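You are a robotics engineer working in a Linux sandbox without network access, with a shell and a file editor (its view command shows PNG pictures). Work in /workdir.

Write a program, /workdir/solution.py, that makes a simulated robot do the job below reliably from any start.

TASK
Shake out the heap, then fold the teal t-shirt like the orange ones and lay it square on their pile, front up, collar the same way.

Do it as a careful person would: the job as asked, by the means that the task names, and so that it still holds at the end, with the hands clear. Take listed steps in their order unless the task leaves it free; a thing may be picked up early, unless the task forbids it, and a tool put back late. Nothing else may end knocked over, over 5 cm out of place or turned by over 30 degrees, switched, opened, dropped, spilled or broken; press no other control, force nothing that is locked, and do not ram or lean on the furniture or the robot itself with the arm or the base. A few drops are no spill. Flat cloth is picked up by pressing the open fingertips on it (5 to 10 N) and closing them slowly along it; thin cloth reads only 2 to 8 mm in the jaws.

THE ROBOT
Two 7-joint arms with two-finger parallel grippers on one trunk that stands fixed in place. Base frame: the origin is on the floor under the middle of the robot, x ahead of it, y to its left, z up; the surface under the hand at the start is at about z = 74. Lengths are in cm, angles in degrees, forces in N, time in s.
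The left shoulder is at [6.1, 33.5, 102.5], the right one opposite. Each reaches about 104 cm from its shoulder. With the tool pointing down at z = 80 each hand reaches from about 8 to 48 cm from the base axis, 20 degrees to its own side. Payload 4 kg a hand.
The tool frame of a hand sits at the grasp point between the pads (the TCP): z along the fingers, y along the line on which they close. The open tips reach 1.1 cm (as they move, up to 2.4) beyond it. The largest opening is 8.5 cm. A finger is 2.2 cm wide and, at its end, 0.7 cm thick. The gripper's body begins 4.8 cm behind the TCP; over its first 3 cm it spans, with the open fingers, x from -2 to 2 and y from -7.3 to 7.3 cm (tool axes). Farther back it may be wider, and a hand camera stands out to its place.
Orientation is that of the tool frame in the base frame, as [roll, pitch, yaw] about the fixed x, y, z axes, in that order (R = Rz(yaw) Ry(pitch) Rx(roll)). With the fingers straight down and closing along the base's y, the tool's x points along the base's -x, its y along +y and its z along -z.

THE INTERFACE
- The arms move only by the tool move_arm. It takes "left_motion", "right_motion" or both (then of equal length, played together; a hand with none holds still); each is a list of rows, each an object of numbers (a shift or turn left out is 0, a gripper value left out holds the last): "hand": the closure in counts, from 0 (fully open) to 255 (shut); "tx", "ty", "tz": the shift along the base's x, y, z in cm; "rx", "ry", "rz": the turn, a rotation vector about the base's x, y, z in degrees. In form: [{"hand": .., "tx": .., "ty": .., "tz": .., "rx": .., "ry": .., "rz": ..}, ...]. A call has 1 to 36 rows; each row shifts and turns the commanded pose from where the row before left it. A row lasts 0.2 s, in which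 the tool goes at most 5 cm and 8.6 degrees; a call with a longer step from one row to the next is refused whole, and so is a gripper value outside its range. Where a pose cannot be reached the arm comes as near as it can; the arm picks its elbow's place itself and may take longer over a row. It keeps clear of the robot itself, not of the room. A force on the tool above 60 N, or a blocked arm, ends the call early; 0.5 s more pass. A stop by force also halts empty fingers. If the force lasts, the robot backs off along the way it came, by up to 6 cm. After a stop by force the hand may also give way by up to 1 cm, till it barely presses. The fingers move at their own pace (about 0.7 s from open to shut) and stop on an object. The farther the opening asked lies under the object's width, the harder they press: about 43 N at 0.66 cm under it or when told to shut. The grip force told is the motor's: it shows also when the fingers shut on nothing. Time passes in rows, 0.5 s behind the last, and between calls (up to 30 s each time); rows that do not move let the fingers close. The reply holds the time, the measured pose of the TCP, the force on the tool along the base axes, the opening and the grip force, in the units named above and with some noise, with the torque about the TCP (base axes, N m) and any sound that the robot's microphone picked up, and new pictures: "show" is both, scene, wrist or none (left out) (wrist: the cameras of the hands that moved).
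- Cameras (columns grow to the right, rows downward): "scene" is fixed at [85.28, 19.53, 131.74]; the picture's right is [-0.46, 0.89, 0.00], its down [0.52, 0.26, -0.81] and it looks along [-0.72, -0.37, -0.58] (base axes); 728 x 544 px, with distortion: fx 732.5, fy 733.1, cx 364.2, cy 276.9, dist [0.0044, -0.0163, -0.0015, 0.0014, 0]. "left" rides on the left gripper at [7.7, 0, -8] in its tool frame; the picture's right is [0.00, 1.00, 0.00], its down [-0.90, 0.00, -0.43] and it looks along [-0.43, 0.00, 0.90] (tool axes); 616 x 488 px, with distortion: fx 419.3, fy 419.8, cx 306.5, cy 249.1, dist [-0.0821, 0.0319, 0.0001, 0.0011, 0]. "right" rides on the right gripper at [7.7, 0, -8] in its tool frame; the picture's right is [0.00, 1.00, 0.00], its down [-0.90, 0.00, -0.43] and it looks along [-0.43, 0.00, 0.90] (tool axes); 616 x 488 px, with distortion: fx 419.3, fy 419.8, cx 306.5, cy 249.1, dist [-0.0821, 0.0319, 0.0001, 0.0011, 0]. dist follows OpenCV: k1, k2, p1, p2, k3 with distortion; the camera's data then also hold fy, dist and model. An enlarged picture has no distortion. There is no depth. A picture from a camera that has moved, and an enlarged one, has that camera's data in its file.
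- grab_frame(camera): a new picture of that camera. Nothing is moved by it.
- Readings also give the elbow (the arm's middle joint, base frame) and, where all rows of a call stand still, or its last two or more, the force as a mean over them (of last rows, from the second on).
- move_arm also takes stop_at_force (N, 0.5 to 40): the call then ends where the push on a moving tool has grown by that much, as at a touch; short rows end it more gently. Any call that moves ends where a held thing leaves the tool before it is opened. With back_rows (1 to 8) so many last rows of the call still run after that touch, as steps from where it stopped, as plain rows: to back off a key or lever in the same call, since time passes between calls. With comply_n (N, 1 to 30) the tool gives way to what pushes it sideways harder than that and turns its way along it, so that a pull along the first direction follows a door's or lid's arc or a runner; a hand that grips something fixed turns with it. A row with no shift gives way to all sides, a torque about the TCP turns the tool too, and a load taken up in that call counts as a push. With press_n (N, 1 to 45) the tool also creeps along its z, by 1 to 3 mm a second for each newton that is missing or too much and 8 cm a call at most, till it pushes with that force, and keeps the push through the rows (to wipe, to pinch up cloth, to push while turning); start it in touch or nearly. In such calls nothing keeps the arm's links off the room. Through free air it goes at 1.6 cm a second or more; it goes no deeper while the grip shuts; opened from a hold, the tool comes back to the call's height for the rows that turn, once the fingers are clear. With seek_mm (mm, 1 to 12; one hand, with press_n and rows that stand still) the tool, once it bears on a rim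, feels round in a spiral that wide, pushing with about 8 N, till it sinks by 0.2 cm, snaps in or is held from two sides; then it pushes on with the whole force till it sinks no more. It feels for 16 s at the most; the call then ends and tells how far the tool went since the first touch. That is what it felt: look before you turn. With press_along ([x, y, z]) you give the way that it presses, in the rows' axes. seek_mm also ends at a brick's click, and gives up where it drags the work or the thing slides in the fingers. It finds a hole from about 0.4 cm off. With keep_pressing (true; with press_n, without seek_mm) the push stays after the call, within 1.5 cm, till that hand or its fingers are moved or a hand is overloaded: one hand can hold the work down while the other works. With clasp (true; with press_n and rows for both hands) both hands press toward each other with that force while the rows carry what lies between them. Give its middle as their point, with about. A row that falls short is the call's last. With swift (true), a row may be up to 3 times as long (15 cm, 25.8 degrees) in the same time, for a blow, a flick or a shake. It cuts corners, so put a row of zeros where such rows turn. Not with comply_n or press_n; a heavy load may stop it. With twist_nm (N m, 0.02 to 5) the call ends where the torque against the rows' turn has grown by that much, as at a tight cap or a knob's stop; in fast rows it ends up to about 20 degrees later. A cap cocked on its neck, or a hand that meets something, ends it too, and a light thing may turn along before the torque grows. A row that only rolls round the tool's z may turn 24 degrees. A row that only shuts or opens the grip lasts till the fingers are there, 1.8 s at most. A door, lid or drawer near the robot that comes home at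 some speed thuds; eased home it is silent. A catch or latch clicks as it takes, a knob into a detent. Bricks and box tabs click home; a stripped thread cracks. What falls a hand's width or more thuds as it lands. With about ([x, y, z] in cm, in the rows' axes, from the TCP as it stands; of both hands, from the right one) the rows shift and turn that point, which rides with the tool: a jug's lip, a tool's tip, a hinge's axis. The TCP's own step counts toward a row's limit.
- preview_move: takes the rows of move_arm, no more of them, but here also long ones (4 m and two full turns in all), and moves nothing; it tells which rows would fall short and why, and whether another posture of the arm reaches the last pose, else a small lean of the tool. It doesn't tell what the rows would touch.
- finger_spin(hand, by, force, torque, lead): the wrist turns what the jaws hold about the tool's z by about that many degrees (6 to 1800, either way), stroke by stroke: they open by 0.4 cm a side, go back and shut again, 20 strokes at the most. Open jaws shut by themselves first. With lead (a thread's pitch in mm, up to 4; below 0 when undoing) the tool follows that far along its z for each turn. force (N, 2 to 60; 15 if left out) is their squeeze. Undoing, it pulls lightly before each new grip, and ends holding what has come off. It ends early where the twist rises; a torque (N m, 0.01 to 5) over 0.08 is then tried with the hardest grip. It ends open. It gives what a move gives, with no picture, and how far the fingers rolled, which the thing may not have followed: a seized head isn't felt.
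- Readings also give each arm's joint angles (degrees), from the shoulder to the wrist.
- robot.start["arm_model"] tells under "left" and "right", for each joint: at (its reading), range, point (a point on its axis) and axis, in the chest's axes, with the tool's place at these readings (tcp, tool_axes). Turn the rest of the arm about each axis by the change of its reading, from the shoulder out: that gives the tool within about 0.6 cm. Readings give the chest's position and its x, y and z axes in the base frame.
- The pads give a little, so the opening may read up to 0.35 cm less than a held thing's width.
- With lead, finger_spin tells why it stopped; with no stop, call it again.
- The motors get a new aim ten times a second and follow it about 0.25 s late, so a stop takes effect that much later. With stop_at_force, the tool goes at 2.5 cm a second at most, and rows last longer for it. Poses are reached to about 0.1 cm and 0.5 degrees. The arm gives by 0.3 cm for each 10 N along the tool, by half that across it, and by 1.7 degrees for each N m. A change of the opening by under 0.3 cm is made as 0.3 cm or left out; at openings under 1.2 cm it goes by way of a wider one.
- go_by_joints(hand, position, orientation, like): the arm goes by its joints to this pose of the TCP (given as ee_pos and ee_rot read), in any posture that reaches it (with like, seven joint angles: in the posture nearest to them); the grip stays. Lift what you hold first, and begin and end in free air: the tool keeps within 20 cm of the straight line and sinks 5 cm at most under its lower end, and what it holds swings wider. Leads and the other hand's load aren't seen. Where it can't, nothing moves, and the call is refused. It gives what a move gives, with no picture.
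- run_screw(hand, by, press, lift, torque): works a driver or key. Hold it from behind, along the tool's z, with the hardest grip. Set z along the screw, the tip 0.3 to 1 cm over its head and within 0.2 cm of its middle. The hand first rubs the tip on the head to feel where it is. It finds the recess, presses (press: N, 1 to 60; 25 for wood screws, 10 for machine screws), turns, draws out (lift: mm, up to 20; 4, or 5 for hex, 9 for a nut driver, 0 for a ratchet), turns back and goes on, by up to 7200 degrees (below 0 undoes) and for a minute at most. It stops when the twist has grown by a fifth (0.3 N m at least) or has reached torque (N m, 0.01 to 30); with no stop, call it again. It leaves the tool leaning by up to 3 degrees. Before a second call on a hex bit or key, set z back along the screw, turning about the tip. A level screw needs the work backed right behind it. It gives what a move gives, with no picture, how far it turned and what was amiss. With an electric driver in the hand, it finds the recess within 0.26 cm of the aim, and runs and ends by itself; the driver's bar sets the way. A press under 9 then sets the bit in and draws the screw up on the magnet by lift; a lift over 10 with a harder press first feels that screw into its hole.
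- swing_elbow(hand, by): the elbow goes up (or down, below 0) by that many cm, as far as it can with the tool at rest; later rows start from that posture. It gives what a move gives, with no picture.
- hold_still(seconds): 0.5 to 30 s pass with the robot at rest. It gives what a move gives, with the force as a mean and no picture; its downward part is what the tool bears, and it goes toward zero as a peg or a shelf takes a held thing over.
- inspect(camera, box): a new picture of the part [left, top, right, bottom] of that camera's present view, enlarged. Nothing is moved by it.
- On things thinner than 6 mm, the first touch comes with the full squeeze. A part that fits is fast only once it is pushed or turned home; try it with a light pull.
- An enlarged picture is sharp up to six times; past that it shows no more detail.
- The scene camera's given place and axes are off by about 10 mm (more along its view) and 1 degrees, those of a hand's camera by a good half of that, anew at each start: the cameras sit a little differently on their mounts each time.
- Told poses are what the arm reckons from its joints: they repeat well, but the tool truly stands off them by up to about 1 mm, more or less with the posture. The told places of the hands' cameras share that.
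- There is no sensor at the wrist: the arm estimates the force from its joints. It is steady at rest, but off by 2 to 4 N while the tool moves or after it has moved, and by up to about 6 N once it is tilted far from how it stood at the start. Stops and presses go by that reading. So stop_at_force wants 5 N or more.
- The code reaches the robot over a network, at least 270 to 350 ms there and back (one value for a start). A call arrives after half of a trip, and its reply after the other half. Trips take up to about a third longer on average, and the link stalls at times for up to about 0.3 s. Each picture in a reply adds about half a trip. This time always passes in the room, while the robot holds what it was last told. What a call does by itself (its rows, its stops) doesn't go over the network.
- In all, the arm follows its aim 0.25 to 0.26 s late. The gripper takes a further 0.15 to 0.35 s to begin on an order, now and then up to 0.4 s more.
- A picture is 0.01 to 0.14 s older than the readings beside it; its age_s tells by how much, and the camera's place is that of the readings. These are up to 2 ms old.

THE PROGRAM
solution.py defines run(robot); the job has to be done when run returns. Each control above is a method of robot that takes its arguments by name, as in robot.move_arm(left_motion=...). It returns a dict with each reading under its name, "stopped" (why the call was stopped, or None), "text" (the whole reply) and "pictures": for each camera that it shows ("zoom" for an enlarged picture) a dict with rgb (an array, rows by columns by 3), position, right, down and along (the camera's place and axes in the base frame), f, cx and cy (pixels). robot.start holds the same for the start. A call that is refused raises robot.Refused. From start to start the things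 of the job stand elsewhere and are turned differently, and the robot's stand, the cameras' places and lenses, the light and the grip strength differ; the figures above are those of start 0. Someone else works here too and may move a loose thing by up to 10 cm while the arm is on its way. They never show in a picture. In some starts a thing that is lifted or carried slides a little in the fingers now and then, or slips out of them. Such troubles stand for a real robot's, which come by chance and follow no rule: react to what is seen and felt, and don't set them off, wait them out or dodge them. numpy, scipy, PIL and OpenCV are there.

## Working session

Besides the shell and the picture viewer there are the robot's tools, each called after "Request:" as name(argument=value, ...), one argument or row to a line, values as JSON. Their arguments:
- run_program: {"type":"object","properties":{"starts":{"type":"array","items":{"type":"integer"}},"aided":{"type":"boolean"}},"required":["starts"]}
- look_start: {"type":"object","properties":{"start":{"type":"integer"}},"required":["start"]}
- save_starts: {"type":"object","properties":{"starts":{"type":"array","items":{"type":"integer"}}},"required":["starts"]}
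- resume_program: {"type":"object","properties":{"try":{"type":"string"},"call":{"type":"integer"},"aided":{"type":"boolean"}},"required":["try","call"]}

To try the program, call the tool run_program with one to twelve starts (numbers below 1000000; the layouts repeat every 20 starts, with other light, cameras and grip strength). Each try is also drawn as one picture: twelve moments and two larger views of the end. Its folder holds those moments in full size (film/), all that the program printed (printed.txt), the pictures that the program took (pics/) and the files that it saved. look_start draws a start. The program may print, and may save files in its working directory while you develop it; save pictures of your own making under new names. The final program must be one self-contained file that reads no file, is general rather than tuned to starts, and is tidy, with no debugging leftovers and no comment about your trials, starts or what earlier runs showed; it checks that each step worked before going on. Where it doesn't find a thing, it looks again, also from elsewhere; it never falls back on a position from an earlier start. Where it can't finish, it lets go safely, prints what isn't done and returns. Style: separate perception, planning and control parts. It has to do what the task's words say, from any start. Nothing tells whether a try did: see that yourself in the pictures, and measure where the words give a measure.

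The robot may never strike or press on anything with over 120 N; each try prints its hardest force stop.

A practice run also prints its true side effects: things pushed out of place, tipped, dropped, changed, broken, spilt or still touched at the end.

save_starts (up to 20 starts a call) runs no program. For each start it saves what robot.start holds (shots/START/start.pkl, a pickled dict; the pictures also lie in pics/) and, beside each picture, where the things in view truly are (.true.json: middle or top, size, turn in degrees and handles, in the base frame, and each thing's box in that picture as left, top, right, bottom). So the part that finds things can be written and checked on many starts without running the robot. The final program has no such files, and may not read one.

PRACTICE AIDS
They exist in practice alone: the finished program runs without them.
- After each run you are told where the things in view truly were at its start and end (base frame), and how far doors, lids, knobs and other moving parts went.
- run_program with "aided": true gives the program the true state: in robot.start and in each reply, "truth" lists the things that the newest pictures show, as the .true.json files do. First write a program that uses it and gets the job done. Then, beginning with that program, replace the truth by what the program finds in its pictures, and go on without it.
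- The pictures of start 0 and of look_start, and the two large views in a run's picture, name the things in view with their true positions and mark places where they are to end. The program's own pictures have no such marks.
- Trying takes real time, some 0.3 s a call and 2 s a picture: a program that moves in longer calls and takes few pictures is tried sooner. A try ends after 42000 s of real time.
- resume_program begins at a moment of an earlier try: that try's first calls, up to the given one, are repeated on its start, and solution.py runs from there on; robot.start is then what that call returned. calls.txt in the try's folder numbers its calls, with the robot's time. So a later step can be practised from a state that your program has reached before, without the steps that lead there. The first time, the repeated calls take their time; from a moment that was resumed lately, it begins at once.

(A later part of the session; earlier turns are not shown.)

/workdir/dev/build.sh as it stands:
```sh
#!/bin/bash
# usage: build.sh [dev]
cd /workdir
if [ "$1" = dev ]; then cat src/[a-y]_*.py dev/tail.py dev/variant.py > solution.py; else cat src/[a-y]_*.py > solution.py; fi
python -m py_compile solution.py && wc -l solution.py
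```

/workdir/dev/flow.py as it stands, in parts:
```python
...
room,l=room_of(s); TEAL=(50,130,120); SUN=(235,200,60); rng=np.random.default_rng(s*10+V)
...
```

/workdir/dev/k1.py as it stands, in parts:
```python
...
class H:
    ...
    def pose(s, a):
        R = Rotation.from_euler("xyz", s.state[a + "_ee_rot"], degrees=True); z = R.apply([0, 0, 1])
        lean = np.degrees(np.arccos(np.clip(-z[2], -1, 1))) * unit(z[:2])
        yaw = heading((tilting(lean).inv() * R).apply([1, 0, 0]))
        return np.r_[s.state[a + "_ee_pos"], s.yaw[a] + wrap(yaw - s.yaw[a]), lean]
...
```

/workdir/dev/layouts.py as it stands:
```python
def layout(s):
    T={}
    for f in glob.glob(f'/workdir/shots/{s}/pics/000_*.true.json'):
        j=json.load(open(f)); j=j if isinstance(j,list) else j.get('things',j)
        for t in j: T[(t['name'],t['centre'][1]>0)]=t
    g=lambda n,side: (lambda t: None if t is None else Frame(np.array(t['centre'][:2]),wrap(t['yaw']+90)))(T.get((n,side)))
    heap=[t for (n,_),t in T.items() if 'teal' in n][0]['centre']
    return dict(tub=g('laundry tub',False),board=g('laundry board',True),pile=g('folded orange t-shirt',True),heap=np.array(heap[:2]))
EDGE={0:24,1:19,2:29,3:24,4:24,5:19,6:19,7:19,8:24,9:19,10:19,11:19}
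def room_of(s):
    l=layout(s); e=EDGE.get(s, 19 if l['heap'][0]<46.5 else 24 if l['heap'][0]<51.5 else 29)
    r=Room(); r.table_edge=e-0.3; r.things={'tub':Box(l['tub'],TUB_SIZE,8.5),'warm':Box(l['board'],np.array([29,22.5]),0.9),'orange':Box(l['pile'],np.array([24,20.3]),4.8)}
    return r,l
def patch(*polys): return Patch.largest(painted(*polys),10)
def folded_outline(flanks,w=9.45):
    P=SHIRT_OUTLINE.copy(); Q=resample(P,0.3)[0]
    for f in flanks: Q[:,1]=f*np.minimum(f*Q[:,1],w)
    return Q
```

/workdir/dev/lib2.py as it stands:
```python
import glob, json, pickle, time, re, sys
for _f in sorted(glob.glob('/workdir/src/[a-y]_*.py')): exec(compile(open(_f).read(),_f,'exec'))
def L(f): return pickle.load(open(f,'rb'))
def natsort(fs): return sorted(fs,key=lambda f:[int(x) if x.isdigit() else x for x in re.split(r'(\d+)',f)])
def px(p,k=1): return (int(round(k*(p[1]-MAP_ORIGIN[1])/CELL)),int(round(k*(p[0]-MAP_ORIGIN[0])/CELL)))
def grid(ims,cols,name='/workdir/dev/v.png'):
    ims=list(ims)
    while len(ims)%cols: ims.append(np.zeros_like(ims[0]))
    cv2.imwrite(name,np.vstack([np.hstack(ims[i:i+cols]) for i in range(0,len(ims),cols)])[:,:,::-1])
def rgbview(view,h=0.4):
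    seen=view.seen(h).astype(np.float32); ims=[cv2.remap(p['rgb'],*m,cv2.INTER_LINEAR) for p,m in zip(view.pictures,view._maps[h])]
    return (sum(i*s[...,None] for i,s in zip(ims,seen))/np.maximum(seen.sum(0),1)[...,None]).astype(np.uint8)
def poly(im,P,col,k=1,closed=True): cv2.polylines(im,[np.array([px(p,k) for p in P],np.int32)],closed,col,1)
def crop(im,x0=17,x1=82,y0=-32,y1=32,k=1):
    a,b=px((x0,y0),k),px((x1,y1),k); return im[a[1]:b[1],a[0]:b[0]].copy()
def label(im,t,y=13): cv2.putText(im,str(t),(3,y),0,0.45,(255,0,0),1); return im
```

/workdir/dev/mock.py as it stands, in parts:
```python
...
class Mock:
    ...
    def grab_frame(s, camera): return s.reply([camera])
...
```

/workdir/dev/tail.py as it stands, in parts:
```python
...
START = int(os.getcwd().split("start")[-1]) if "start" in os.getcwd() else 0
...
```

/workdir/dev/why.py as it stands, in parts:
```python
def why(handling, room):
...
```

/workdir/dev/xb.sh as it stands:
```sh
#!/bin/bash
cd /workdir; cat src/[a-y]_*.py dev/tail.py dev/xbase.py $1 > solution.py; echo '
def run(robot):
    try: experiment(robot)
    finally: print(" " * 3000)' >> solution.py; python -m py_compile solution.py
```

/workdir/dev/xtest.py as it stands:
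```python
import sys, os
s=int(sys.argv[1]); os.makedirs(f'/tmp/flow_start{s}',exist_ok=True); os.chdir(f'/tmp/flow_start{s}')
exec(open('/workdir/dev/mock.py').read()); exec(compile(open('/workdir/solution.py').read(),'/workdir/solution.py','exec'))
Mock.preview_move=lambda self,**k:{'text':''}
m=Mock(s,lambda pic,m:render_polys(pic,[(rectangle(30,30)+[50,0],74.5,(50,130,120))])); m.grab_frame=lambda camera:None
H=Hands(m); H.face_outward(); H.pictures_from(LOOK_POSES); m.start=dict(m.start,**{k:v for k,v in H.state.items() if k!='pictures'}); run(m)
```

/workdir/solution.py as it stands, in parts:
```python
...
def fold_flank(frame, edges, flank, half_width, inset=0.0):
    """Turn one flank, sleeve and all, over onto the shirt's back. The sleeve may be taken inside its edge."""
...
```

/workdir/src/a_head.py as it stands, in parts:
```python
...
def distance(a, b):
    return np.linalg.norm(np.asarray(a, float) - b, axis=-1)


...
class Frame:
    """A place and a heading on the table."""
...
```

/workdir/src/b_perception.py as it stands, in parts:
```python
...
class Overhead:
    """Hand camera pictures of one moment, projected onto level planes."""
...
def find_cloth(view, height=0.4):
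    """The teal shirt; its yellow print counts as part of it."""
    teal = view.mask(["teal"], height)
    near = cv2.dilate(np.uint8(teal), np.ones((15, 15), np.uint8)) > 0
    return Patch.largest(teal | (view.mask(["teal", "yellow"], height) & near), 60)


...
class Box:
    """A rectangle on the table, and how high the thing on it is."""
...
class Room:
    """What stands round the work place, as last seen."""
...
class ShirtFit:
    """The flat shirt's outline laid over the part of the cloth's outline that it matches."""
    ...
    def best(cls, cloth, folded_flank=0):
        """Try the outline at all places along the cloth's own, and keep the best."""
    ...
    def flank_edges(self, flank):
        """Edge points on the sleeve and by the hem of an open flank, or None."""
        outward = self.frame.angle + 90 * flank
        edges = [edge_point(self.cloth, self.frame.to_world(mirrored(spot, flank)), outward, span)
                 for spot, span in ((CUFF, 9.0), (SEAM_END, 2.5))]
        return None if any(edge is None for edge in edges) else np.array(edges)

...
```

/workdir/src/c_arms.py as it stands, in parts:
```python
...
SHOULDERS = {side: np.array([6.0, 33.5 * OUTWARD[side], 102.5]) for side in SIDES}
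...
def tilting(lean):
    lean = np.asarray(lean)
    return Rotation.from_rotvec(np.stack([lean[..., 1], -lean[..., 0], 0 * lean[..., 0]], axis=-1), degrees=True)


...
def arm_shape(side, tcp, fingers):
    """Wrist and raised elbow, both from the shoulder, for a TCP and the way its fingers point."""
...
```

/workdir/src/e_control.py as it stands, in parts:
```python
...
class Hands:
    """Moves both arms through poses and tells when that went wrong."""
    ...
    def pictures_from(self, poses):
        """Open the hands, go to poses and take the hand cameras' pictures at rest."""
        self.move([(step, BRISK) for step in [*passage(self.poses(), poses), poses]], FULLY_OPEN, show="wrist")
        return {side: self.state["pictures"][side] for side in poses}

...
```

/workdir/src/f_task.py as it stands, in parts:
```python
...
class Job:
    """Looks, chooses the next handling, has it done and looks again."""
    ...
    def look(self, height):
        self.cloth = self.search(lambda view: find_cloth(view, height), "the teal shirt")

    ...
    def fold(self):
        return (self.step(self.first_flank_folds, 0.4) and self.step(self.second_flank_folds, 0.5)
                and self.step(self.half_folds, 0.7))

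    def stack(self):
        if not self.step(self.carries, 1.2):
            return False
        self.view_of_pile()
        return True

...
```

```bash
cd /workdir && cat > dev/allflow.sh <<'EOF'
#!/bin/bash
# usage: allflow.sh "variants"
for s in $(seq 0 19); do for v in $1; do echo "$s $v"; done; done | OMP_NUM_THREADS=1 xargs -P 2 -L 1 sh -c 'python /workdir/dev/flow.py $0 $1 2>&1 | grep "SUMMARY\|SHORT\|Error\|Not done\|too long" | cut -c1-170 | awk "/SHORT/{n++; if(n>1) next} {print}"'
EOF
chmod +x dev/allflow.sh; time dev/allflow.sh "0 1 2 3"
```

```text
SUMMARY 0 1 ['out', 'stretch', 'open@88', 'open@8', 'flank', 'flank', 'half', 'pile']
SUMMARY 0 0 ['out', 'stretch', 'open@87', 'open@10', 'flank', 'flank', 'half', 'pile']
SUMMARY 0 2 ['out', 'stretch', 'open@92', 'open@9', 'flank', 'flank', 'half', 'pile']
SUMMARY 0 3 ['out', 'stretch', 'open@92', 'open@8', 'flank', 'flank', 'half', 'pile']
SUMMARY 1 0 ['out', 'stretch', 'open@92', 'open@-2', 'flank', 'flank', 'half', 'pile']
SUMMARY 1 1 ['out', 'stretch', 'open@91', 'open@2', 'flank', 'flank', 'half', 'pile']
SUMMARY 1 2 ['out', 'stretch', 'open@88', 'open@-2', 'flank', 'flank', 'half', 'pile']
SUMMARY 1 3 ['out', 'stretch', 'open@92', 'open@3', 'flank', 'flank', 'half', 'pile']
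SUMMARY 2 0 ['out', 'stretch', 'open@88', 'open@-2', 'flank', 'flank', 'half', 'pile']
SUMMARY 2 1 ['out', 'stretch', 'open@91', 'open@92', 'open@3', 'flank', 'flank', 'half', 'pile']
SUMMARY 2 2 ['out', 'stretch', 'open@87', 'open@3', 'flank', 'flank', 'half', 'pile']
SUMMARY 2 3 ['out', 'stretch', 'open@88', 'open@-268', 'open@1', 'flank', 'flank', 'half', 'pile']
SUMMARY 3 0 ['out', 'stretch', 'open@98', 'open@18', 'flank', 'flank', 'half', 'pile']
SUMMARY 3 1 ['out', 'stretch', 'open@101', 'open@13', 'flank', 'flank', 'half', 'pile']
SUMMARY 3 2 ['out', 'stretch', 'open@100', 'open@19', 'flank', 'flank', 'half', 'pile']
SUMMARY 3 3 ['out', 'stretch', 'open@103', 'open@15', 'flank', 'flank', 'half', 'pile']
SUMMARY 4 0 ['out', 'stretch', 'open@92', 'open@7', 'flank', 'flank', 'half', 'pile']
SUMMARY 4 1 ['out', 'stretch', 'open@87', 'open@3', 'flank', 'flank', 'half', 'pile']
SUMMARY 4 2 ['out', 'stretch', 'open@93', 'open@7', 'flank', 'flank', 'half', 'pile']
SUMMARY 4 3 ['out', 'stretch', 'open@88', 'open@2', 'flank', 'flank', 'half', 'pile']
SUMMARY 5 0 ['out', 'stretch', 'open@100', 'open@9', 'flank', 'flank', 'half', 'pile']
SUMMARY 5 1 ['out', 'stretch', 'open@99', 'open@7', 'flank', 'flank', 'half', 'pile']
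SUMMARY 5 2 ['out', 'stretch', 'open@100', 'open@11', 'flank', 'flank', 'half', 'pile']
SUMMARY 5 3 ['out', 'stretch', 'open@99', 'open@9', 'flank', 'flank', 'half', 'pile']
SUMMARY 6 0 ['out', 'stretch', 'open@88', 'open@0', 'flank', 'flank', 'half', 'pile']
SUMMARY 6 1 ['out', 'stretch', 'open@91', 'open@3', 'flank', 'flank', 'half', 'pile']
SUMMARY 6 2 ['out', 'stretch', 'open@91', 'open@3', 'flank', 'flank', 'half', 'pile']
SUMMARY 6 3 ['out', 'stretch', 'open@88', 'open@-2', 'flank', 'flank', 'half', 'pile']
SUMMARY 7 0 ['out', 'stretch', 'open@99', 'open@3', 'flank', 'flank', 'half', 'pile']
SUMMARY 7 1 ['out', 'stretch', 'open@102', 'open@-262', 'open@4', 'flank', 'flank', 'half', 'pile']
SUMMARY 7 2 ['out', 'stretch', 'open@98', 'open@3', 'flank', 'flank', 'half', 'pile']
SUMMARY 7 3 ['out', 'stretch', 'open@98', 'open@-263', 'open@6', 'flank', 'flank', 'half', 'pile']
SUMMARY 8 0 ['out', 'stretch', 'open@87', 'open@-2', 'flank', 'flank', 'half', 'pile']
SUMMARY 8 1 ['out', 'stretch', 'open@92', 'open@-0', 'flank', 'flank', 'half', 'pile']
SUMMARY 8 2 ['out', 'stretch', 'open@89', 'open@3', 'flank', 'flank', 'half', 'pile']
SUMMARY 8 3 ['out', 'stretch', 'open@91', 'open@-1', 'flank', 'flank', 'half', 'pile']
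Not done: too many steps went wrong
SUMMARY 9 0 ['out', 'out', 'out', 'out', 'out', 'out', 'out', 'out', 'out', 'out']
Not done: too many steps went wrong
SUMMARY 9 1 ['out', 'out', 'out', 'out', 'out', 'out', 'out', 'out', 'out', 'out']
Not done: too many steps went wrong
SUMMARY 9 2 ['out', 'out', 'out', 'out', 'out', 'out', 'out', 'out', 'out', 'out']
Not done: too many steps went wrong
SUMMARY 9 3 ['out', 'out', 'out', 'out', 'out', 'out', 'out', 'out', 'out', 'out']
SUMMARY 10 0 ['out', 'stretch', 'open@89', 'open@5', 'flank', 'flank', 'half', 'pile']
SUMMARY 10 1 ['out', 'stretch', 'open@92', 'open@7', 'flank', 'flank', 'half', 'pile']
SUMMARY 10 2 ['out', 'stretch', 'open@92', 'open@4', 'flank', 'flank', 'half', 'pile']
SUMMARY 10 3 ['out', 'stretch', 'open@88', 'open@2', 'flank', 'flank', 'half', 'pile']
SUMMARY 11 0 ['out', 'stretch', 'open@92', 'open@6', 'flank', 'flank', 'half', 'pile']
SUMMARY 11 1 ['out', 'stretch', 'open@90', 'open@2', 'flank', 'flank', 'half', 'pile']
SUMMARY 11 2 ['out', 'stretch', 'open@92', 'open@4', 'flank', 'flank', 'half', 'pile']
SUMMARY 11 3 ['out', 'stretch', 'open@88', 'open@7', 'flank', 'flank', 'half', 'pile']
Not done: too many steps went wrong
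SUMMARY 12 0 ['out', 'out', 'out', 'out', 'out', 'out', 'out', 'out', 'out', 'out']
Not done: too many steps went wrong
SUMMARY 12 1 ['out', 'out', 'out', 'out', 'out', 'out', 'out', 'out', 'out', 'out']
Not done: too many steps went wrong
SUMMARY 12 2 ['out', 'out', 'out', 'out', 'out', 'out', 'out', 'out', 'out', 'out']
Not done: too many steps went wrong
SUMMARY 12 3 ['out', 'out', 'out', 'out', 'out', 'out', 'out', 'out', 'out', 'out']
SUMMARY 13 0 ['out', 'stretch', 'open@99', 'open@4', 'flank', 'flank', 'half', 'pile']
SUMMARY 13 1 ['out', 'stretch', 'open@100', 'open@7', 'flank', 'flank', 'half', 'pile']
SUMMARY 13 2 ['out', 'stretch', 'open@101', 'open@4', 'flank', 'flank', 'half', 'pile']
SUMMARY 13 3 ['out', 'stretch', 'open@99', 'open@3', 'flank', 'flank', 'half', 'pile']
SUMMARY 14 0 ['out', 'stretch', 'open@91', 'open@8', 'flank', 'flank', 'half', 'pile']
SUMMARY 14 2 ['out', 'stretch', 'open@91', 'open@10', 'flank', 'flank', 'half', 'pile']
SUMMARY 14 1 ['out', 'stretch', 'open@87', 'open@90', 'open@90', 'open@7', 'flank', 'flank', 'half', 'pile']
SUMMARY 14 3 ['out', 'stretch', 'open@90', 'open@93', 'open@8', 'flank', 'flank', 'half', 'pile']
SUMMARY 15 0 ['out', 'stretch', 'open@92', 'open@1', 'flank', 'flank', 'half', 'pile']
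SUMMARY 15 2 ['out', 'stretch', 'open@87', 'open@2', 'flank', 'flank', 'half', 'pile']
SUMMARY 15 1 ['out', 'stretch', 'open@92', 'open@90', 'open@-1', 'flank', 'flank', 'half', 'pile']
SUMMARY 16 0 ['out', 'stretch', 'open@99', 'open@15', 'flank', 'flank', 'half', 'pile']
SUMMARY 15 3 ['out', 'stretch', 'open@87', 'open@93', 'open@93', 'open@-1', 'flank', 'flank', 'half', 'pile']
SUMMARY 16 1 ['out', 'stretch', 'open@98', 'open@14', 'flank', 'flank', 'half', 'pile']
SUMMARY 16 2 ['out', 'stretch', 'open@101', 'open@17', 'flank', 'flank', 'half', 'pile']
SUMMARY 16 3 ['out', 'stretch', 'open@101', 'open@16', 'flank', 'flank', 'half', 'pile']
Not done: too many steps went wrong
SUMMARY 17 0 ['out', 'out', 'out', 'out', 'out', 'out', 'out', 'out', 'out', 'out']
Not done: too many steps went wrong
SUMMARY 17 1 ['out', 'out', 'out', 'out', 'out', 'out', 'out', 'out', 'out', 'out']
Not done: too many steps went wrong
SUMMARY 17 2 ['out', 'out', 'out', 'out', 'out', 'out', 'out', 'out', 'out', 'out']
Not done: too many steps went wrong
SUMMARY 17 3 ['out', 'out', 'out', 'out', 'out', 'out', 'out', 'out', 'out', 'out']
SUMMARY 18 0 ['out', 'stretch', 'open@100', 'open@9', 'flank', 'flank', 'half', 'pile']
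SUMMARY 18 1 ['out', 'stretch', 'open@100', 'open@8', 'flank', 'flank', 'half', 'pile']
SUMMARY 18 2 ['out', 'stretch', 'open@100', 'open@6', 'flank', 'flank', 'half', 'pile']
SUMMARY 18 3 ['out', 'stretch', 'open@101', 'open@10', 'flank', 'flank', 'half', 'pile']
SUMMARY 19 0 ['out', 'stretch', 'open@93', 'open@2', 'flank', 'flank', 'half', 'pile']
SUMMARY 19 1 ['out', 'stretch', 'open@88', 'open@1', 'flank', 'flank', 'half', 'pile']
SUMMARY 19 2 ['out', 'stretch', 'open@87', 'open@1', 'flank', 'flank', 'half', 'pile']
SUMMARY 19 3 ['out', 'stretch', 'open@91', 'open@1', 'flank', 'flank', 'half', 'pile']
real	4m36.548s
user	8m48.126s
sys	0m10.769s
```

```bash
cd /workdir && cat > dev/xbase.py <<'EOF'

# ---- resume harness ----
import glob, json
def xjob(robot, run, look, reuse=True):
    d = pickle.load(open(f"/workdir/runs/{run}_start{START}/look{look:02d}.pkl", "rb")); job = Job.__new__(Job)
    job.hands = Hands(robot); job.handlings = 0; job.mounts = d["mounts"]; job.shirt_angle = job.folded_flank = 0; job.pile = None
    job.room = Room(); job.room.table_edge = d["edge"]; job.room.things = {k: Box(Frame(o, a), s, h) for k, (o, a, s, h) in d["things"].items()}
    job.view = Overhead(d["pictures"]) if reuse else None; job.cloth = None
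    pickle.dump(d, open("look00.pkl", "wb"))
    return job
def snap(job): job.hands.robot.grab_frame(camera="scene")
def side_view(job, xy, z=76.0):
    """right wrist camera looks obliquely at a spot"""
    job.hands.pictures_from({"right": np.array([xy[0] - 2, xy[1] - 22, z + 16, 90, 0, 62])})
EOF
cat > dev/x1.py <<'EOF'
def experiment(robot):
    job = xjob(robot, "008", 2)
    job.fold() and job.stack()
    job.look(1.0)
EOF
dev/xb.sh dev/x1.py && grep -n "" runs/008_start4/calls.txt | sed -n 44,52p | cut -c1-150
```

```text
44:44 171.9 s move_arm
45:45 179.2 s move_arm
46:46 180.9 s move_arm
47:47 182.7 s move_arm
48:48 186.5 s move_arm
49:49 188.0 s preview_move
50:50 193.6 s move_arm
51:51 196.0 s move_arm
52:52 204.5 s move_arm
```

Request:
resume_program(
  try="008_start4",
  call=48,
  aided=true,
)

```text
start 4: the program ran to its end; ended at 229 s after 14 calls; force stops 0; side effects: none; picture: runs/010_start4/film.png
truly, at the start (base frame, cm): teal t-shirt middle [48.5, -1.3, 77.4], its own corners (two of the hem, then the upper outer ends) [[47.8, -5.7, 74.1], [45.8, -0.7, 74.2], [47.5, 10.3, 74.1], [54.3, -5.2, 74.1]], the middle of its top edge [48.6, 1.6, 79.7], 18% lying open; folded orange t-shirt middle [45.9, 36.0, 78.0], turned -115.0 degrees; folded orange t-shirt middle [46.7, 36.3, 75.9], turned -117.0 degrees; laundry board middle [46.6, 36.2, 74.4], turned -116.0 degrees; laundry tub middle [65.4, -33.8, 78.2], turned -100.0 degrees
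truly, at the end (base frame, cm): teal t-shirt middle [49.7, -2.0, 74.6], its own corners (two of the hem, then the upper outer ends) [[71.3, 7.9, 75.2], [72.7, -13.3, 75.0], [41.3, -19.1, 74.1], [40.5, -1.9, 76.1]], the middle of its top edge [30.3, -0.9, 74.2], 74% lying open
```

```bash
cd /workdir && cut -c1-300 runs/010_start4/printed.txt; K=1.4 C=3 python dev/looks.py 010 4:1-8
```

```text
   fit sc190 at [28.9 -1.9] a4.9 body 1.00 extra 5 up False
   edges [19.6 23.6 23.5 21.4 15.9 15.9 15.9 15.9 15.9 15.7 15.7] [18.9 20.2 20.6 19.3 15.6 15.7 15.7 15.9 15.7 15.7 15.8]
DO fold a flank {'right': ([40.5, 20.6, 76.3, 4.9, 0.0, 0.0], [42.3, -0.8, 78.1, 4.9, -1.3, 14.9]), 'left': ([68.4, 15.4, 76.3, 4.9, 0.0, 0.0], [69.0, 6.4, 78.1, 4.9, 2.7, 12.9])}
   t=195.7 real=24 n=23 {} None | l [68.4, 15.4, 77.1] F[-1.6, 1.6, 1.6] w3.6 g0.0 q7=-37.2 el[44, 31, 120] | r [40.4, 20.6, 77.1] F[1.1, 0.4, -0.1] w3.67 g0.1 q7=-74.0 el[35, -8, 120] |
   t=198.5 real=63 n=3 {'press_n': 7.0} None | r [40.5, 20.7, 76.6] F[-0.2, -1.3, 7.6] w0.33 g36.2 q7=-73.8 el[35, -8, 120] | l [68.4, 15.4, 76.6] F[-2.2, 1.5, 6.5] w0.2 g37.0 q7=-37.2 el[44, 31, 120] |
   t=201.5 real=99 n=11 {'show': 'scene'} None | l [69.0, 6.5, 77.8] F[-0.3, 1.8, 2.2] w0.2 g36.9 q7=-43.2 el[43, 18, 115] | r [42.2, -0.9, 77.7] F[0.2, -1.6, -2.8] w0.33 g35.4 q7=-67.0 el[39, -31, 129] |
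   t=203.2 real=115 n=1 {} None | r [42.2, -0.8, 77.7] F[0.1, -1.7, -2.7] w3.0 g0.1 q7=-67.0 el[39, -31, 129] | l [69.0, 6.4, 77.8] F[-0.4, 1.5, 1.5] w3.0 g0.0 q7=-43.2 el[43, 18, 115] |
   t=205.2 real=126 n=6 {} None | l [69.0, 3.6, 90.1] F[-0.7, 1.5, 0.1] w3.0 g0.1 q7=-44.1 el[40, 18, 122] | r [42.7, -3.9, 90.1] F[-0.3, 0.2, -1.8] w3.0 g0.0 q7=-57.2 el[33, -38, 134] |
STEP first_flank_folds True
   t=208.4 real=129 n=11 {'show': 'wrist'} None | l [47.1, 15.0, 126.0] F[-0.4, -0.2, 1.8] w8.53 g0.0 q7=-35.1 el[10, 33, 144] | r [47.0, -14.9, 125.9] F[-0.4, -0.2, -2.4] w8.47 g0.0 q7=-44.4 el[14, -37, 144] |
LOOK 1 t 208.4 active 19 {'centre': [49.7, -2.0, 74.6], 'corners': [[31.0, 7.8, 74.8], [38.5, -20.8, 74.3], [72.9, -13.9, 74.2], [71.2, 12.0, 75.0]], 'top_z': 77.1, 'own_corners': [[71.3, 7.9, 75.2], [72.7, -13.3, 75.0], [41.3, -19.1, 74.1], [40.5, -1.9, 76.1]], 'lies_open': 0.74, 'neck': [30.3, -0.
   fit sc130 at [28.6 -0.3] a3.3 body 1.00 extra 6 up False
   edges [9.3 9.2 9.  8.7 8.9 9.2 9.4 9.5 9.4 9.5 9.7] [19.  20.9 21.7 20.3 16.1 15.9 16.1 16.1 15.7 15.9 15.8]
   preview refuses fold a flank {'left': [43.0, -19.0, 76.0, -177.0, 0.0, 0.0], 'right': [70.0, -12.0, 76.0, 3.0, 0.0, 0.0]}
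DO fold a flank {'left': ([43.3, -19.5, 76.3, -176.7, 0.0, 0.0], [42.2, -1.1, 78.1, -176.7, 0.9, -15.0]), 'right': ([69.5, -12.1, 76.2, 3.3, 20.0, 1.1], [69.0, -2.7, 78.0, 3.3, 20.8, -13.8])}
   t=216.4 real=139 n=34 {} None | l [42.9, -18.4, 90.1] F[0.4, 1.4, 0.4] w3.55 g0.0 q7=94.7 el[36, 12, 123] | r [69.6, -12.0, 89.2] F[0.7, 0.3, -0.4] w3.6 g0.0 q7=-56.5 el[41, -38, 125] |
   TEXT ['left hand out of reach, approached as far as the arm can: row 24 (row 24: the arm would meet the other arm; short by 1.4 cm and 4.0 degrees)']
fold a flank: a hand fell short
   t=217.8 real=140 n=1 {} None | l [43.0, -18.4, 90.1] F[1.0, 1.2, 0.3] w4.47 g0.1 q7=94.5 el[36, 12, 123] | r [69.5, -12.0, 89.2] F[0.3, 0.2, -1.6] w4.47 g0.2 q7=-56.6 el[41, -38, 125] |
   t=220.6 real=142 n=2 {} None | l [43.0, -18.4, 94.0] F[-1.2, 0.4, 0.7] w4.47 g0.1 q7=103.0 el[32, 11, 127] | r [69.5, -12.0, 94.0] F[-0.1, -1.0, -2.4] w4.47 g0.1 q7=-52.5 el[40, -37, 127] |
STEP second_flank_folds False
   t=226.0 real=148 n=23 {'show': 'wrist'} None | l [47.0, 15.1, 126.1] F[-0.6, 1.3, 1.3] w8.47 g0.1 q7=-31.6 el[10, 32, 144] | r [47.0, -15.1, 125.9] F[0.6, -0.4, -1.6] w8.47 g0.0 q7=-49.1 el[17, -39, 143] |
LOOK 2 t 226.0 active 27 {'centre': [49.7, -2.0, 74.6], 'corners': [[31.0, 7.8, 74.8], [38.5, -20.8, 74.3], [72.9, -13.9, 74.2], [71.2, 12.0, 75.0]], 'top_z': 77.1, 'own_corners': [[71.3, 7.9, 75.2], [72.7, -13.3, 75.0], [41.3, -19.1, 74.1], [40.5, -1.9, 76.1]], 'lies_open': 0.74, 'neck': [30.3, -0.
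                                                                                                                                                                                                                                                                                                            
```

View /workdir/dev/v.png

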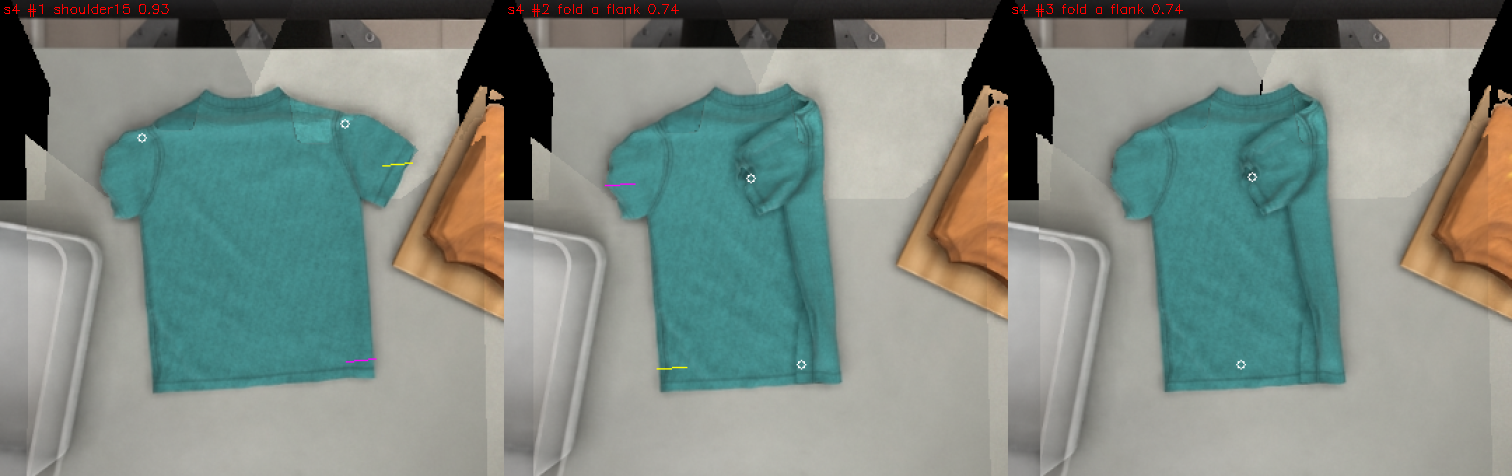

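```bash
cd /workdir && cat > dev/t_arm.py <<'EOF'
exec(open('/workdir/dev/lib2.py').read()); exec(open('/workdir/dev/why.py').read())
def pts(side,pose):
    f=tilting(pose[4:]).apply([0,0,-1]); w,e=arm_shape(side,pose[:3],f)
    return SHOULDERS[side]+np.linspace(e,w,8), np.linspace(SHOULDERS[side]+w,pose[:3]-14*f,5), (SHOULDERS[side]+e).round()
def gap(l,r):
    a,b=pts('left',np.array(l,float)),pts('right',np.array(r,float))
    d=lambda p,q: distance(p[:,None],q).min().round(1)
    print('fore-fore',d(a[0],b[0]),'fore-hand',min(d(a[0],b[1]),d(a[1],b[0])),'hand-hand',d(a[1],b[1]),a[2],b[2])
gap([43.3,-19.5,90,0,0,0],[69.5,-12.1,90,0,20,1]); gap([43.3,-19.5,76,0,0,0],[69.5,-12.1,76,0,0,1])
gap([68.4,15.4,76.3,0,0,0],[40.5,20.6,76.3,0,0,0]); gap([68.4,15.4,90,0,0,0],[40.5,20.6,90,0,0,0])
gap([68.7,-12.3,76.2,3.1,16,-2],[42.7,-19.7,76.3,0,0,0]); gap([66.9,9.2,76.3,0,0,0],[68.3,-4.7,76.3,0,0,0]); gap([43.6,45.8,83,0,0,0],[37,32.6,83,0,9,17.8])
d=L('/workdir/runs/010_start4/look01.pkl'); room=Room(); room.table_edge=d['edge']; room.things={k:Box(Frame(o,a),s,h) for k,(o,a,s,h) in d['things'].items()}
c=find_cloth(Overhead(d['pictures']),0.5); fit=ShirtFit.best(c,1); h=fold_flank(fit.frame,fit.flank_edges(-1),-1,9.45); why(h,room); print(room.wall)
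EOF
python dev/t_arm.py; dev/build.sh dev; for a in "9 0" "12 0" "17 0" "14 1" "7 1"; do echo "== $a"; python dev/flow.py $a why | grep -A6 WHY | grep -v "^   t=\|^LOOK\|^STEP" | head -14 | cut -c1-220; done
```

```text
fore-fore 6.3 fore-hand 6.3 hand-hand 17.1 [ 26.   6. 127.] [ 33. -23. 133.]
fore-fore 11.2 fore-hand 11.5 hand-hand 27.1 [ 27.   3. 122.] [ 42. -22. 120.]
fore-fore 13.5 fore-hand 13.7 hand-hand 28.4 [ 42.  23. 122.] [ 26.  -2. 123.]
fore-fore 6.2 fore-hand 6.2 hand-hand 28.4 [ 39.  24. 127.] [ 24.  -5. 128.]
fore-fore 17.7 fore-hand 17.7 hand-hand 19.4 [ 37.   8. 115.] [ 30. -24. 136.]
fore-fore 14.0 fore-hand 14.0 hand-hand 14.0 [ 41.  20. 122.] [ 42. -17. 118.]
fore-fore 23.7 fore-hand 23.7 hand-hand 19.6 [ 26.  40. 139.] [ 21.  -2. 127.]
    left [43.0, -19.0] ['ln0 roll-136..-122 el59 ok', 'ln0 roll-136..-122 el61 ok', 'ln0 roll44..58 el52 HIT', 'ln0 roll45..59 el50 ok']
    right [70.0, -12.0] ['ln0 roll-165..-155 el9 ok', 'ln1 roll-165..-155 el7 ok', 'ln0 roll15..25 el20 ok', 'ln0 roll15..25 el20 ok']
    right [43.0, -19.0] ['ln0 roll-163..-139 el6 ok', 'ln0 roll-163..-139 el5 ok', 'ln0 roll17..41 el17 HIT', 'ln0 roll18..42 el19 ok']
    left [70.0, -12.0] ['ln3 roll-149..-141 el67 ok', 'ln4 roll-150..-141 el68 ok', 'ln3 roll31..39 el58 ok', 'ln0 roll31..39 el57 ok']
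-46.026448372792906
1467 solution.py
== 9 0
  WHY stretch
    ('left', 'right') cross -1.0
    right [27.0, -13.0] ['ln0 roll-174..-78 el-6 ok', 'ln0 roll-174..-80 el-6 ok', 'ln0 roll6..102 el5 ok', 'ln0 roll6..103 el4 ok']
    left [67.0, 10.0] ['ln0 roll-37..49 el65 ok', 'ln0 roll-38..50 el56 ok', 'ln0 roll-217..-131 el73 ok', 'ln0 roll-217..-133 el73 ok']
   fit sc57 at [46.4 -9.4] a109.4 body 0.24 extra 31 up False
--
  WHY stretch
    ('left', 'right') cross -1.0
    right [27.0, -13.0] ['ln0 roll-174..-78 el-6 ok', 'ln0 roll-174..-80 el-6 ok', 'ln0 roll6..102 el5 ok', 'ln0 roll6..103 el4 ok']
    left [67.0, 10.0] ['ln0 roll-39..47 el65 ok', 'ln0 roll-40..49 el57 ok', 'ln0 roll-219..-133 el73 ok', 'ln1 roll-219..-135 el74 ok']
   fit sc58 at [46.4 -9.4] a109.5 body 0.24 extra 31 up False
--
  WHY stretch
    ('left', 'right') cross -1.0
== 12 0
  WHY stretch
    ('left', 'right') cross -1.0
    right [27.0, -13.0] ['ln0 roll-174..-78 el-6 ok', 'ln0 roll-174..-80 el-5 ok', 'ln0 roll6..102 el5 ok', 'ln0 roll6..103 el5 ok']
    left [67.0, 10.0] ['ln0 roll-39..47 el65 ok', 'ln0 roll-39..49 el56 ok', 'ln0 roll-219..-133 el73 ok', 'ln0 roll-218..-134 el73 ok']
   fit sc57 at [50.4  8.5] a-72.5 body 0.24 extra 30 up False
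--
  WHY stretch
    ('left', 'right') cross -1.0
    right [27.0, -13.0] ['ln0 roll-174..-78 el-6 ok', 'ln0 roll-174..-80 el-6 ok', 'ln0 roll6..102 el5 ok', 'ln0 roll6..103 el5 ok']
    left [67.0, 10.0] ['ln0 roll-38..48 el65 ok', 'ln0 roll-39..50 el56 ok', 'ln0 roll-218..-132 el73 ok', 'ln0 roll-218..-133 el74 ok']
   fit sc57 at [46.2 -9.5] a109.2 body 0.24 extra 31 up False
--
  WHY stretch
    ('left', 'right') cross -1.0
== 17 0
  WHY stretch
    ('left', 'right') cross -1.0
    right [27.0, -13.0] ['ln0 roll-174..-78 el-6 ok', 'ln0 roll-174..-80 el-5 ok', 'ln0 roll6..102 el6 ok', 'ln0 roll6..103 el5 ok']
    left [67.0, 10.0] ['ln0 roll-39..47 el65 ok', 'ln0 roll-39..49 el57 ok', 'ln0 roll-219..-133 el74 ok', 'ln0 roll-218..-134 el73 ok']
   fit sc58 at [46.4 -9.4] a109.4 body 0.24 extra 31 up False
--
  WHY stretch
    ('left', 'right') cross -1.0
    right [27.0, -13.0] ['ln0 roll-174..-78 el-6 ok', 'ln0 roll-174..-80 el-5 ok', 'ln0 roll6..102 el6 ok', 'ln0 roll6..103 el5 ok']
    left [67.0, 10.0] ['ln0 roll-38..48 el65 ok', 'ln0 roll-38..50 el57 ok', 'ln0 roll-218..-132 el74 ok', 'ln0 roll-217..-133 el74 ok']
   fit sc57 at [46.2 -9.5] a109.2 body 0.24 extra 29 up False
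--
  WHY stretch
    ('left', 'right') cross -1.0
== 14 1
  WHY lay open
    ('left', 'right') cross -0.77
    ('right', 'left') cross -0.99
DO lay open {'right': ([50.0, -6.2, 76.3, 129.5, 0.0, 0.0], [26.6, -9.0, 77.3, 0.2, 0.0, 0.0]), 'left': ([31.0, 17.1, 76.3, 119.7, 0.0, 0.0], [55.8, -9.0, 77.3, 0.2, 0.0, 0.0])}
--
  WHY lay open
    ('left', 'right') cross -0.99
    right [27.0, -9.0] ['ln0 roll101..232 el10 ok', 'ln0 roll102..231 el16 ok', 'ln0 roll-79..52 el5 ok', 'ln0 roll-80..53 el-0 ok']
    left [57.0, -10.0] ['ln0 roll-142..-37 el65 ok', 'ln1 roll-142..-38 el66 ok', 'ln0 roll38..143 el56 ok', 'ln0 roll38..144 el55 ok']
  WHY lay open
    left [27.0, -9.0] ['ln0 roll7..241 el54 ok', 'ln0 roll7..240 el54 ok', 'ln0 roll-173..61 el54 ok', 'ln0 roll-173..62 el51 ok']
    right [57.0, -10.0] ['ln0 roll-153..72 el5 ok', 'ln0 roll-153..72 el1 ok', 'ln0 roll27..252 el14 ok', 'ln0 roll27..251 el17 ok']
    ('right', 'left') cross -0.88
DO lay open {'right': ([27.1, -9.1, 76.3, -2.9, 0.0, 0.0], [26.6, -9.0, 77.3, -0.2, 0.0, 0.0]), 'left': ([57.1, -10.5, 76.3, -2.9, 0.0, 0.0], [55.8, -9.0, 77.3, -0.2, 0.0, 0.0])}
== 7 1
  WHY lay open
    ('left', 'right') cross -0.77
    ('right', 'left') cross -1.0
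DO lay open {'right': ([50.0, -7.1, 76.3, 129.4, 0.0, 0.0], [28.1, -10.7, 77.3, 10.2, 0.0, 0.0]), 'left': ([31.1, 16.1, 76.3, -50.6, 0.0, 0.0], [56.9, -5.6, 77.3, -169.8, 0.0, 0.0])}
--
  WHY lay open
    ('left', 'right') cross -1.0
    right [27.0, -13.0] ['ln0 roll103..212 el11 ok', 'ln0 roll104..212 el16 ok', 'ln0 roll-77..32 el6 ok', 'ln1 roll-78..33 el-0 ok']
    left [57.0, -6.0] ['ln0 roll-130..-43 el69 ok', 'ln1 roll-130..-44 el71 ok', 'ln0 roll50..137 el59 ok', 'ln0 roll51..138 el57 ok']
DO lay open {'right': ([27.4, -12.7, 76.3, 11.8, 0.0, 0.0], [56.9, -5.6, 77.3, 188.7, 0.0, 0.0]), 'left': ([56.8, -6.5, 76.3, -168.2, 0.0, 0.0], [28.1, -10.7, 77.3, 9.8, 0.0, 0.0])}
```

```bash
cd /workdir && cat dev/kin.py && dev/xb.sh dev/x1.py && python dev/xtest.py 4 | grep "^   t=\|^DO" | head -12 | sed 's/F\[[^]]*\]//g' | cut -c1-220; grep "^   t=\|^DO" runs/006_start4/printed.txt | head -32 | sed 's/F\[[^]]*\]//g' | cut -c1-220
```

```text
class Arm:
    def __init__(s, start, side):
        m = start["arm_model"][side]
        C = np.array(start["chest axes"], float).T; c = np.array(start["chest position"], float)
        s.q0 = np.array(m["at"]); s.lim = np.array(m["range"])
        s.pt = np.array(m["point"]) @ C.T + c; s.ax = np.array(m["axis"]) @ C.T
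        s.ax /= np.linalg.norm(s.ax, axis=1)[:, None]
        s.tcp = C @ np.array(m["tcp"]) + c
        s.R0 = Rot.from_matrix(C @ np.array(m["tool_axes"]).T).as_matrix()
    def fk(s, q):
        steps = Rot.from_rotvec(s.ax * np.radians(q - s.q0)[:, None]).as_matrix()
        R = np.eye(3); t = np.zeros(3); pts = np.zeros((7, 3)); axs = np.zeros((7, 3))
        for i in range(7):
            pts[i] = R @ s.pt[i] + t; axs[i] = R @ s.ax[i]
            R = R @ steps[i]; t = pts[i] - R @ s.pt[i]
        return R @ s.tcp + t, R @ s.R0, pts, axs
    def ik(s, p, R, q, pref=None, it=60, margin=2):
        q = np.array(q, float); lo = s.lim[:, 0] + margin; hi = s.lim[:, 1] - margin
        for k in range(it):
            P, Q, pts, axs = s.fk(q)
            e = np.r_[p - P, 30 * Rot.from_matrix(R @ Q.T).as_rotvec()]
            err = np.linalg.norm(e)
            if err < 0.05 and (pref is None or k > 20): break
            J = np.vstack([np.cross(axs, P - pts).T, 30 * axs.T])
            w = np.ones(7)
            for _ in range(3):
                Jw = J * w
                Ji = Jw.T @ np.linalg.inv(Jw @ Jw.T + 4 * np.eye(6))
                dq = np.degrees(Ji @ e)
                if pref is not None and k < 20: dq += 0.2 * w * ((np.eye(7) - Ji @ Jw) @ (w * (pref - q)))
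                dq *= min(1, 15 / (np.abs(dq).max() + 1e-9))
                bad = ((q + dq > hi) & (q >= hi - 1e-6)) | ((q + dq < lo) & (q <= lo + 1e-6))
                if not bad.any(): break
                w[bad] = 0
            q = np.clip(q + dq, lo, hi)
        return q, err
   t=1.5 real=0 n=3 {'show': 'wrist'} None | l [47.0, 15.0, 126.0]  w8.5 g20 q7=-33.0 el[10, 33, 144] | r [47.0, -15.0, 126.0]  w8.5 g20 q7=-33.0 el[10, -32, 144] |
DO fold a flank {'right': ([40.5, 20.6, 76.3, 4.9, 0.0, 0.0], [42.3, -0.8, 78.1, 4.9, -1.3, 14.9]), 'left': ([68.4, 15.4, 76.3, 4.9, 0.0, 0.0], [69.0, 6.4, 78.1, 4.9, 2.7, 12.9])}
   t=7.0 real=1 n=23 {} None | l [68.4, 15.4, 77.0]  w3.6 g20 q7=-26.0 el[43, 26, 122] | r [40.5, 20.6, 77.0]  w3.6 g20 q7=-65.0 el[31, -6, 122] |
   t=8.5 real=1 n=3 {'press_n': 7.0} None | r [40.5, 20.6, 77.0]  w0.5 g20 q7=-65.0 el[31, -6, 122] | l [68.4, 15.4, 77.0]  w0.5 g20 q7=-26.0 el[43, 26, 122] |
   t=11.6 real=1 n=11 {'show': 'scene'} None | l [69.1, 6.4, 78.2]  w0.5 g20 q7=-37.0 el[42, 15, 116] | r [42.3, -0.8, 78.1]  w0.5 g20 q7=-48.0 el[35, -27, 132] |
   t=12.7 real=1 n=1 {} None | r [42.3, -0.8, 78.1]  w3.0 g20 q7=-48.0 el[35, -27, 132] | l [69.1, 6.4, 78.2]  w3.0 g20 q7=-37.0 el[42, 15, 116] |
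   t=14.8 real=1 n=6 {} None | l [69.0, 3.5, 90.1]  w3.0 g20 q7=-38.0 el[38, 15, 123] | r [42.6, -3.8, 90.1]  w3.0 g20 q7=-42.0 el[29, -33, 138] |
   t=17.9 real=1 n=11 {'show': 'wrist'} None | l [47.0, 15.0, 126.0]  w8.5 g20 q7=-32.0 el[9, 32, 144] | r [47.0, -15.0, 126.0]  w8.5 g20 q7=-37.0 el[11, -35, 144] |
   t=20.6 real=29 n=9 {'show': 'wrist'} None | l [48.0, 19.9, 106.0]  w8.53 g0.1 q7=37.5 el[16, 35, 143] | r [48.0, -19.9, 105.9]  w8.53 g0.0 q7=38.3 el[16, -35, 143] |
   t=24.7 real=38 n=15 {'show': 'wrist'} None | l [52.0, 18.0, 108.0]  w8.53 g0.1 q7=-70.0 el[23, 29, 141] | r [52.0, -18.1, 108.1]  w8.53 g0.1 q7=-69.0 el[23, -29, 141] |
   t=28.4 real=45 n=13 {'show': 'wrist'} None | l [48.0, 20.0, 116.0]  w8.53 g0.1 q7=12.1 el[-1, 34, 144] | r [48.0, -20.0, 116.0]  w8.53 g0.1 q7=12.1 el[-1, -34, 144] |
   t=30.6 real=51 n=5 {'show': 'wrist'} None | l [47.0, 15.0, 126.0]  w8.53 g0.1 q7=-33.1 el[10, 33, 144] | r [47.0, -15.0, 126.0]  w8.53 g0.1 q7=-33.1 el[10, -33, 144] |
   t=34.6 real=60 n=7 {'show': 'wrist'} None | l [42.9, 35.9, 117.0]  w8.53 g0.2 q7=8.1 el[-1, 33, 144] | r [47.0, -15.0, 126.0]  w8.53 g0.1 q7=-33.0 el[10, -33, 144] |
   t=37.6 real=66 n=7 {'show': 'wrist'} None | l [47.0, 14.8, 126.0]  w8.53 g0.1 q7=-33.4 el[10, 33, 144] | r [47.0, -14.9, 126.0]  w8.53 g0.1 q7=-33.5 el[10, -33, 144] |
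DO shake out {'left': ([56.4, -5.8, 76.3, -133.7, 0.0, 0.0], [31.9, -13.0, 78.3, -60.0, 0.0, 0.0])}
   t=45.2 real=141 n=26 {} None | l [56.4, -5.7, 79.6]  w4.25 g0.1 q7=75.3 el[41, 20, 121] | r [43.9, -31.1, 124.0]  w4.25 g0.1 q7=-2.7 el[3, -33, 144] |
   t=51.2 real=604 n=2 {'press_n': 7.0} None | l [56.5, -5.7, 77.3]  w0.15 g37.0 q7=74.7 el[42, 20, 120] |
   t=54.8 real=668 n=14 {'show': 'scene'} None | l [61.7, 5.7, 135.3]  w0.15 g36.0 q7=27.1 el[23, 30, 141] |
   t=59.0 real=712 n=5 {'swift': True, 'show': 'scene'} None | l [61.7, 5.7, 135.4]  w0.15 g36.9 q7=27.0 el[23, 30, 141] |
   t=64.4 real=789 n=22 {'show': 'scene'} None | l [31.9, -12.9, 78.2]  w0.12 g36.2 q7=-22.8 el[30, 11, 130] |
   t=65.9 real=802 n=1 {} None | l [31.9, -12.9, 78.3]  w3.05 g0.1 q7=-22.8 el[30, 11, 130] |
   t=68.0 real=816 n=6 {} None | l [29.3, -14.5, 90.4]  w3.05 g0.0 q7=-21.6 el[26, 14, 134] |
   t=71.2 real=820 n=12 {'show': 'wrist'} None | l [47.0, 15.1, 125.9]  w8.53 g0.0 q7=-32.3 el[10, 32, 144] | r [47.0, -14.9, 126.0]  w8.53 g0.0 q7=-33.5 el[10, -33, 144] |
DO stretch {'right': ([32.6, -12.1, 76.3, -58.1, 0.0, 0.0], [34.5, -21.8, 77.3, 17.0, 0.0, 0.0]), 'left': ([68.5, 4.5, 76.3, -61.9, 0.0, 0.0], [28.2, 13.8, 77.3, 13.2, 0.0, 0.0])}
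   t=77.5 real=833 n=20 {} None | l [68.4, 4.4, 77.6]  w3.45 g0.1 q7=29.0 el[43, 21, 118] | r [32.6, -12.2, 77.7]  w3.4 g0.1 q7=-115.6 el[26, -23, 138] |
   t=80.4 real=875 n=2 {'press_n': 7.0} None | r [32.6, -12.2, 76.8]  w0.2 g37.0 q7=-116.0 el[27, -22, 137] | l [68.6, 4.4, 76.8]  w0.2 g36.5 q7=28.9 el[44, 21, 117] |
   t=84.4 real=931 n=15 {'show': 'scene'} None | l [59.2, 19.6, 122.8]  w0.2 g36.8 q7=-29.2 el[26, 31, 140] | r [65.2, -16.4, 122.8]  w0.2 g36.5 q7=-6.3 el[29, -32, 138] |
   t=88.3 real=973 n=5 {'swift': True, 'show': 'scene'} None | r [65.3, -16.5, 122.8]  w0.2 g36.5 q7=-3.3 el[29, -30, 138] | l [59.2, 19.7, 122.8]  w0.2 g37.1 q7=-29.3 el[25, 31, 140] |
   t=92.8 real=1030 n=17 {'show': 'scene'} None | l [28.2, 13.8, 77.3]  w0.2 g36.9 q7=-68.6 el[24, 21, 139] | r [34.5, -21.8, 77.3]  w0.2 g37.5 q7=-27.1 el[28, -29, 138] |
   t=94.6 real=1050 n=1 {} None | r [34.5, -21.8, 77.3]  w3.0 g0.0 q7=-27.0 el[28, -29, 138] | l [28.2, 13.8, 77.3]  w3.0 g0.1 q7=-68.5 el[24, 21, 139] |
   t=96.5 real=1071 n=6 {} None | l [27.5, 16.7, 89.3]  w3.0 g0.0 q7=-55.0 el[13, 31, 144] | r [35.3, -24.7, 89.3]  w3.0 g0.0 q7=-9.1 el[16, -35, 143] |
   t=99.5 real=1074 n=11 {'show': 'wrist'} None | l [47.0, 15.0, 125.9]  w8.53 g0.1 q7=-32.8 el[10, 32, 144] | r [47.0, -15.0, 126.0]  w8.53 g0.1 q7=-33.8 el[10, -33, 144] |
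DO lay open {'right': ([54.9, 7.4, 76.3, 164.9, 0.0, 0.0], [42.2, -21.4, 77.3, 17.8, 0.0, 0.0]), 'left': ([29.7, 14.2, 76.3, -15.1, 0.0, 0.0], [66.8, -13.1, 77.3, -162.2, 8.0, -8.0])}
   t=108.4 real=1087 n=32 {} None | l [29.6, 14.1, 77.4]  w4.2 g0.0 q7=-39.8 el[25, 22, 139] | r [55.0, 7.4, 77.2]  w4.25 g0.0 q7=99.0 el[43, -20, 118] |
   t=110.8 real=1120 n=2 {'press_n': 7.0} None | r [55.0, 7.5, 76.7]  w0.2 g36.7 q7=98.9 el[43, -20, 118] | l [29.7, 14.1, 77.0]  w0.25 g36.9 q7=-40.1 el[25, 22, 138] |
   t=119.9 real=1243 n=36 {'show': 'scene'} None | l [64.6, -5.7, 88.2]  w0.25 g37.1 q7=121.8 el[39, 15, 122] | r [39.7, -13.7, 87.7]  w0.2 g36.3 q7=-29.7 el[25, -32, 140] |
   t=122.2 real=1273 n=6 {'show': 'scene'} None | l [66.9, -13.0, 77.3]  w0.25 g36.9 q7=119.6 el[40, 12, 115] | r [42.2, -21.4, 76.8]  w0.2 g36.2 q7=-27.9 el[32, -33, 135] |
   t=124.7 real=1305 n=1 {} None | r [42.2, -21.5, 76.7]  w3.0 g0.0 q7=-28.0 el[32, -33, 135] | l [66.9, -13.1, 77.1]  w3.05 g0.1 q7=119.6 el[40, 12, 115] |
   t=126.7 real=1324 n=6 {} None | l [67.4, -15.8, 89.0]  w3.05 g0.1 q7=118.1 el[38, 13, 121] | r [43.1, -24.3, 89.3]  w3.0 g0.1 q7=-13.1 el[23, -37, 141] |
   t=132.1 real=1335 n=23 {'show': 'wrist'} None | l [47.0, 15.0, 126.1]  w8.53 g0.0 q7=-29.6 el[9, 31, 144] | r [47.0, -15.0, 126.0]  w8.53 g0.0 q7=-35.9 el[11, -34, 144] |
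```

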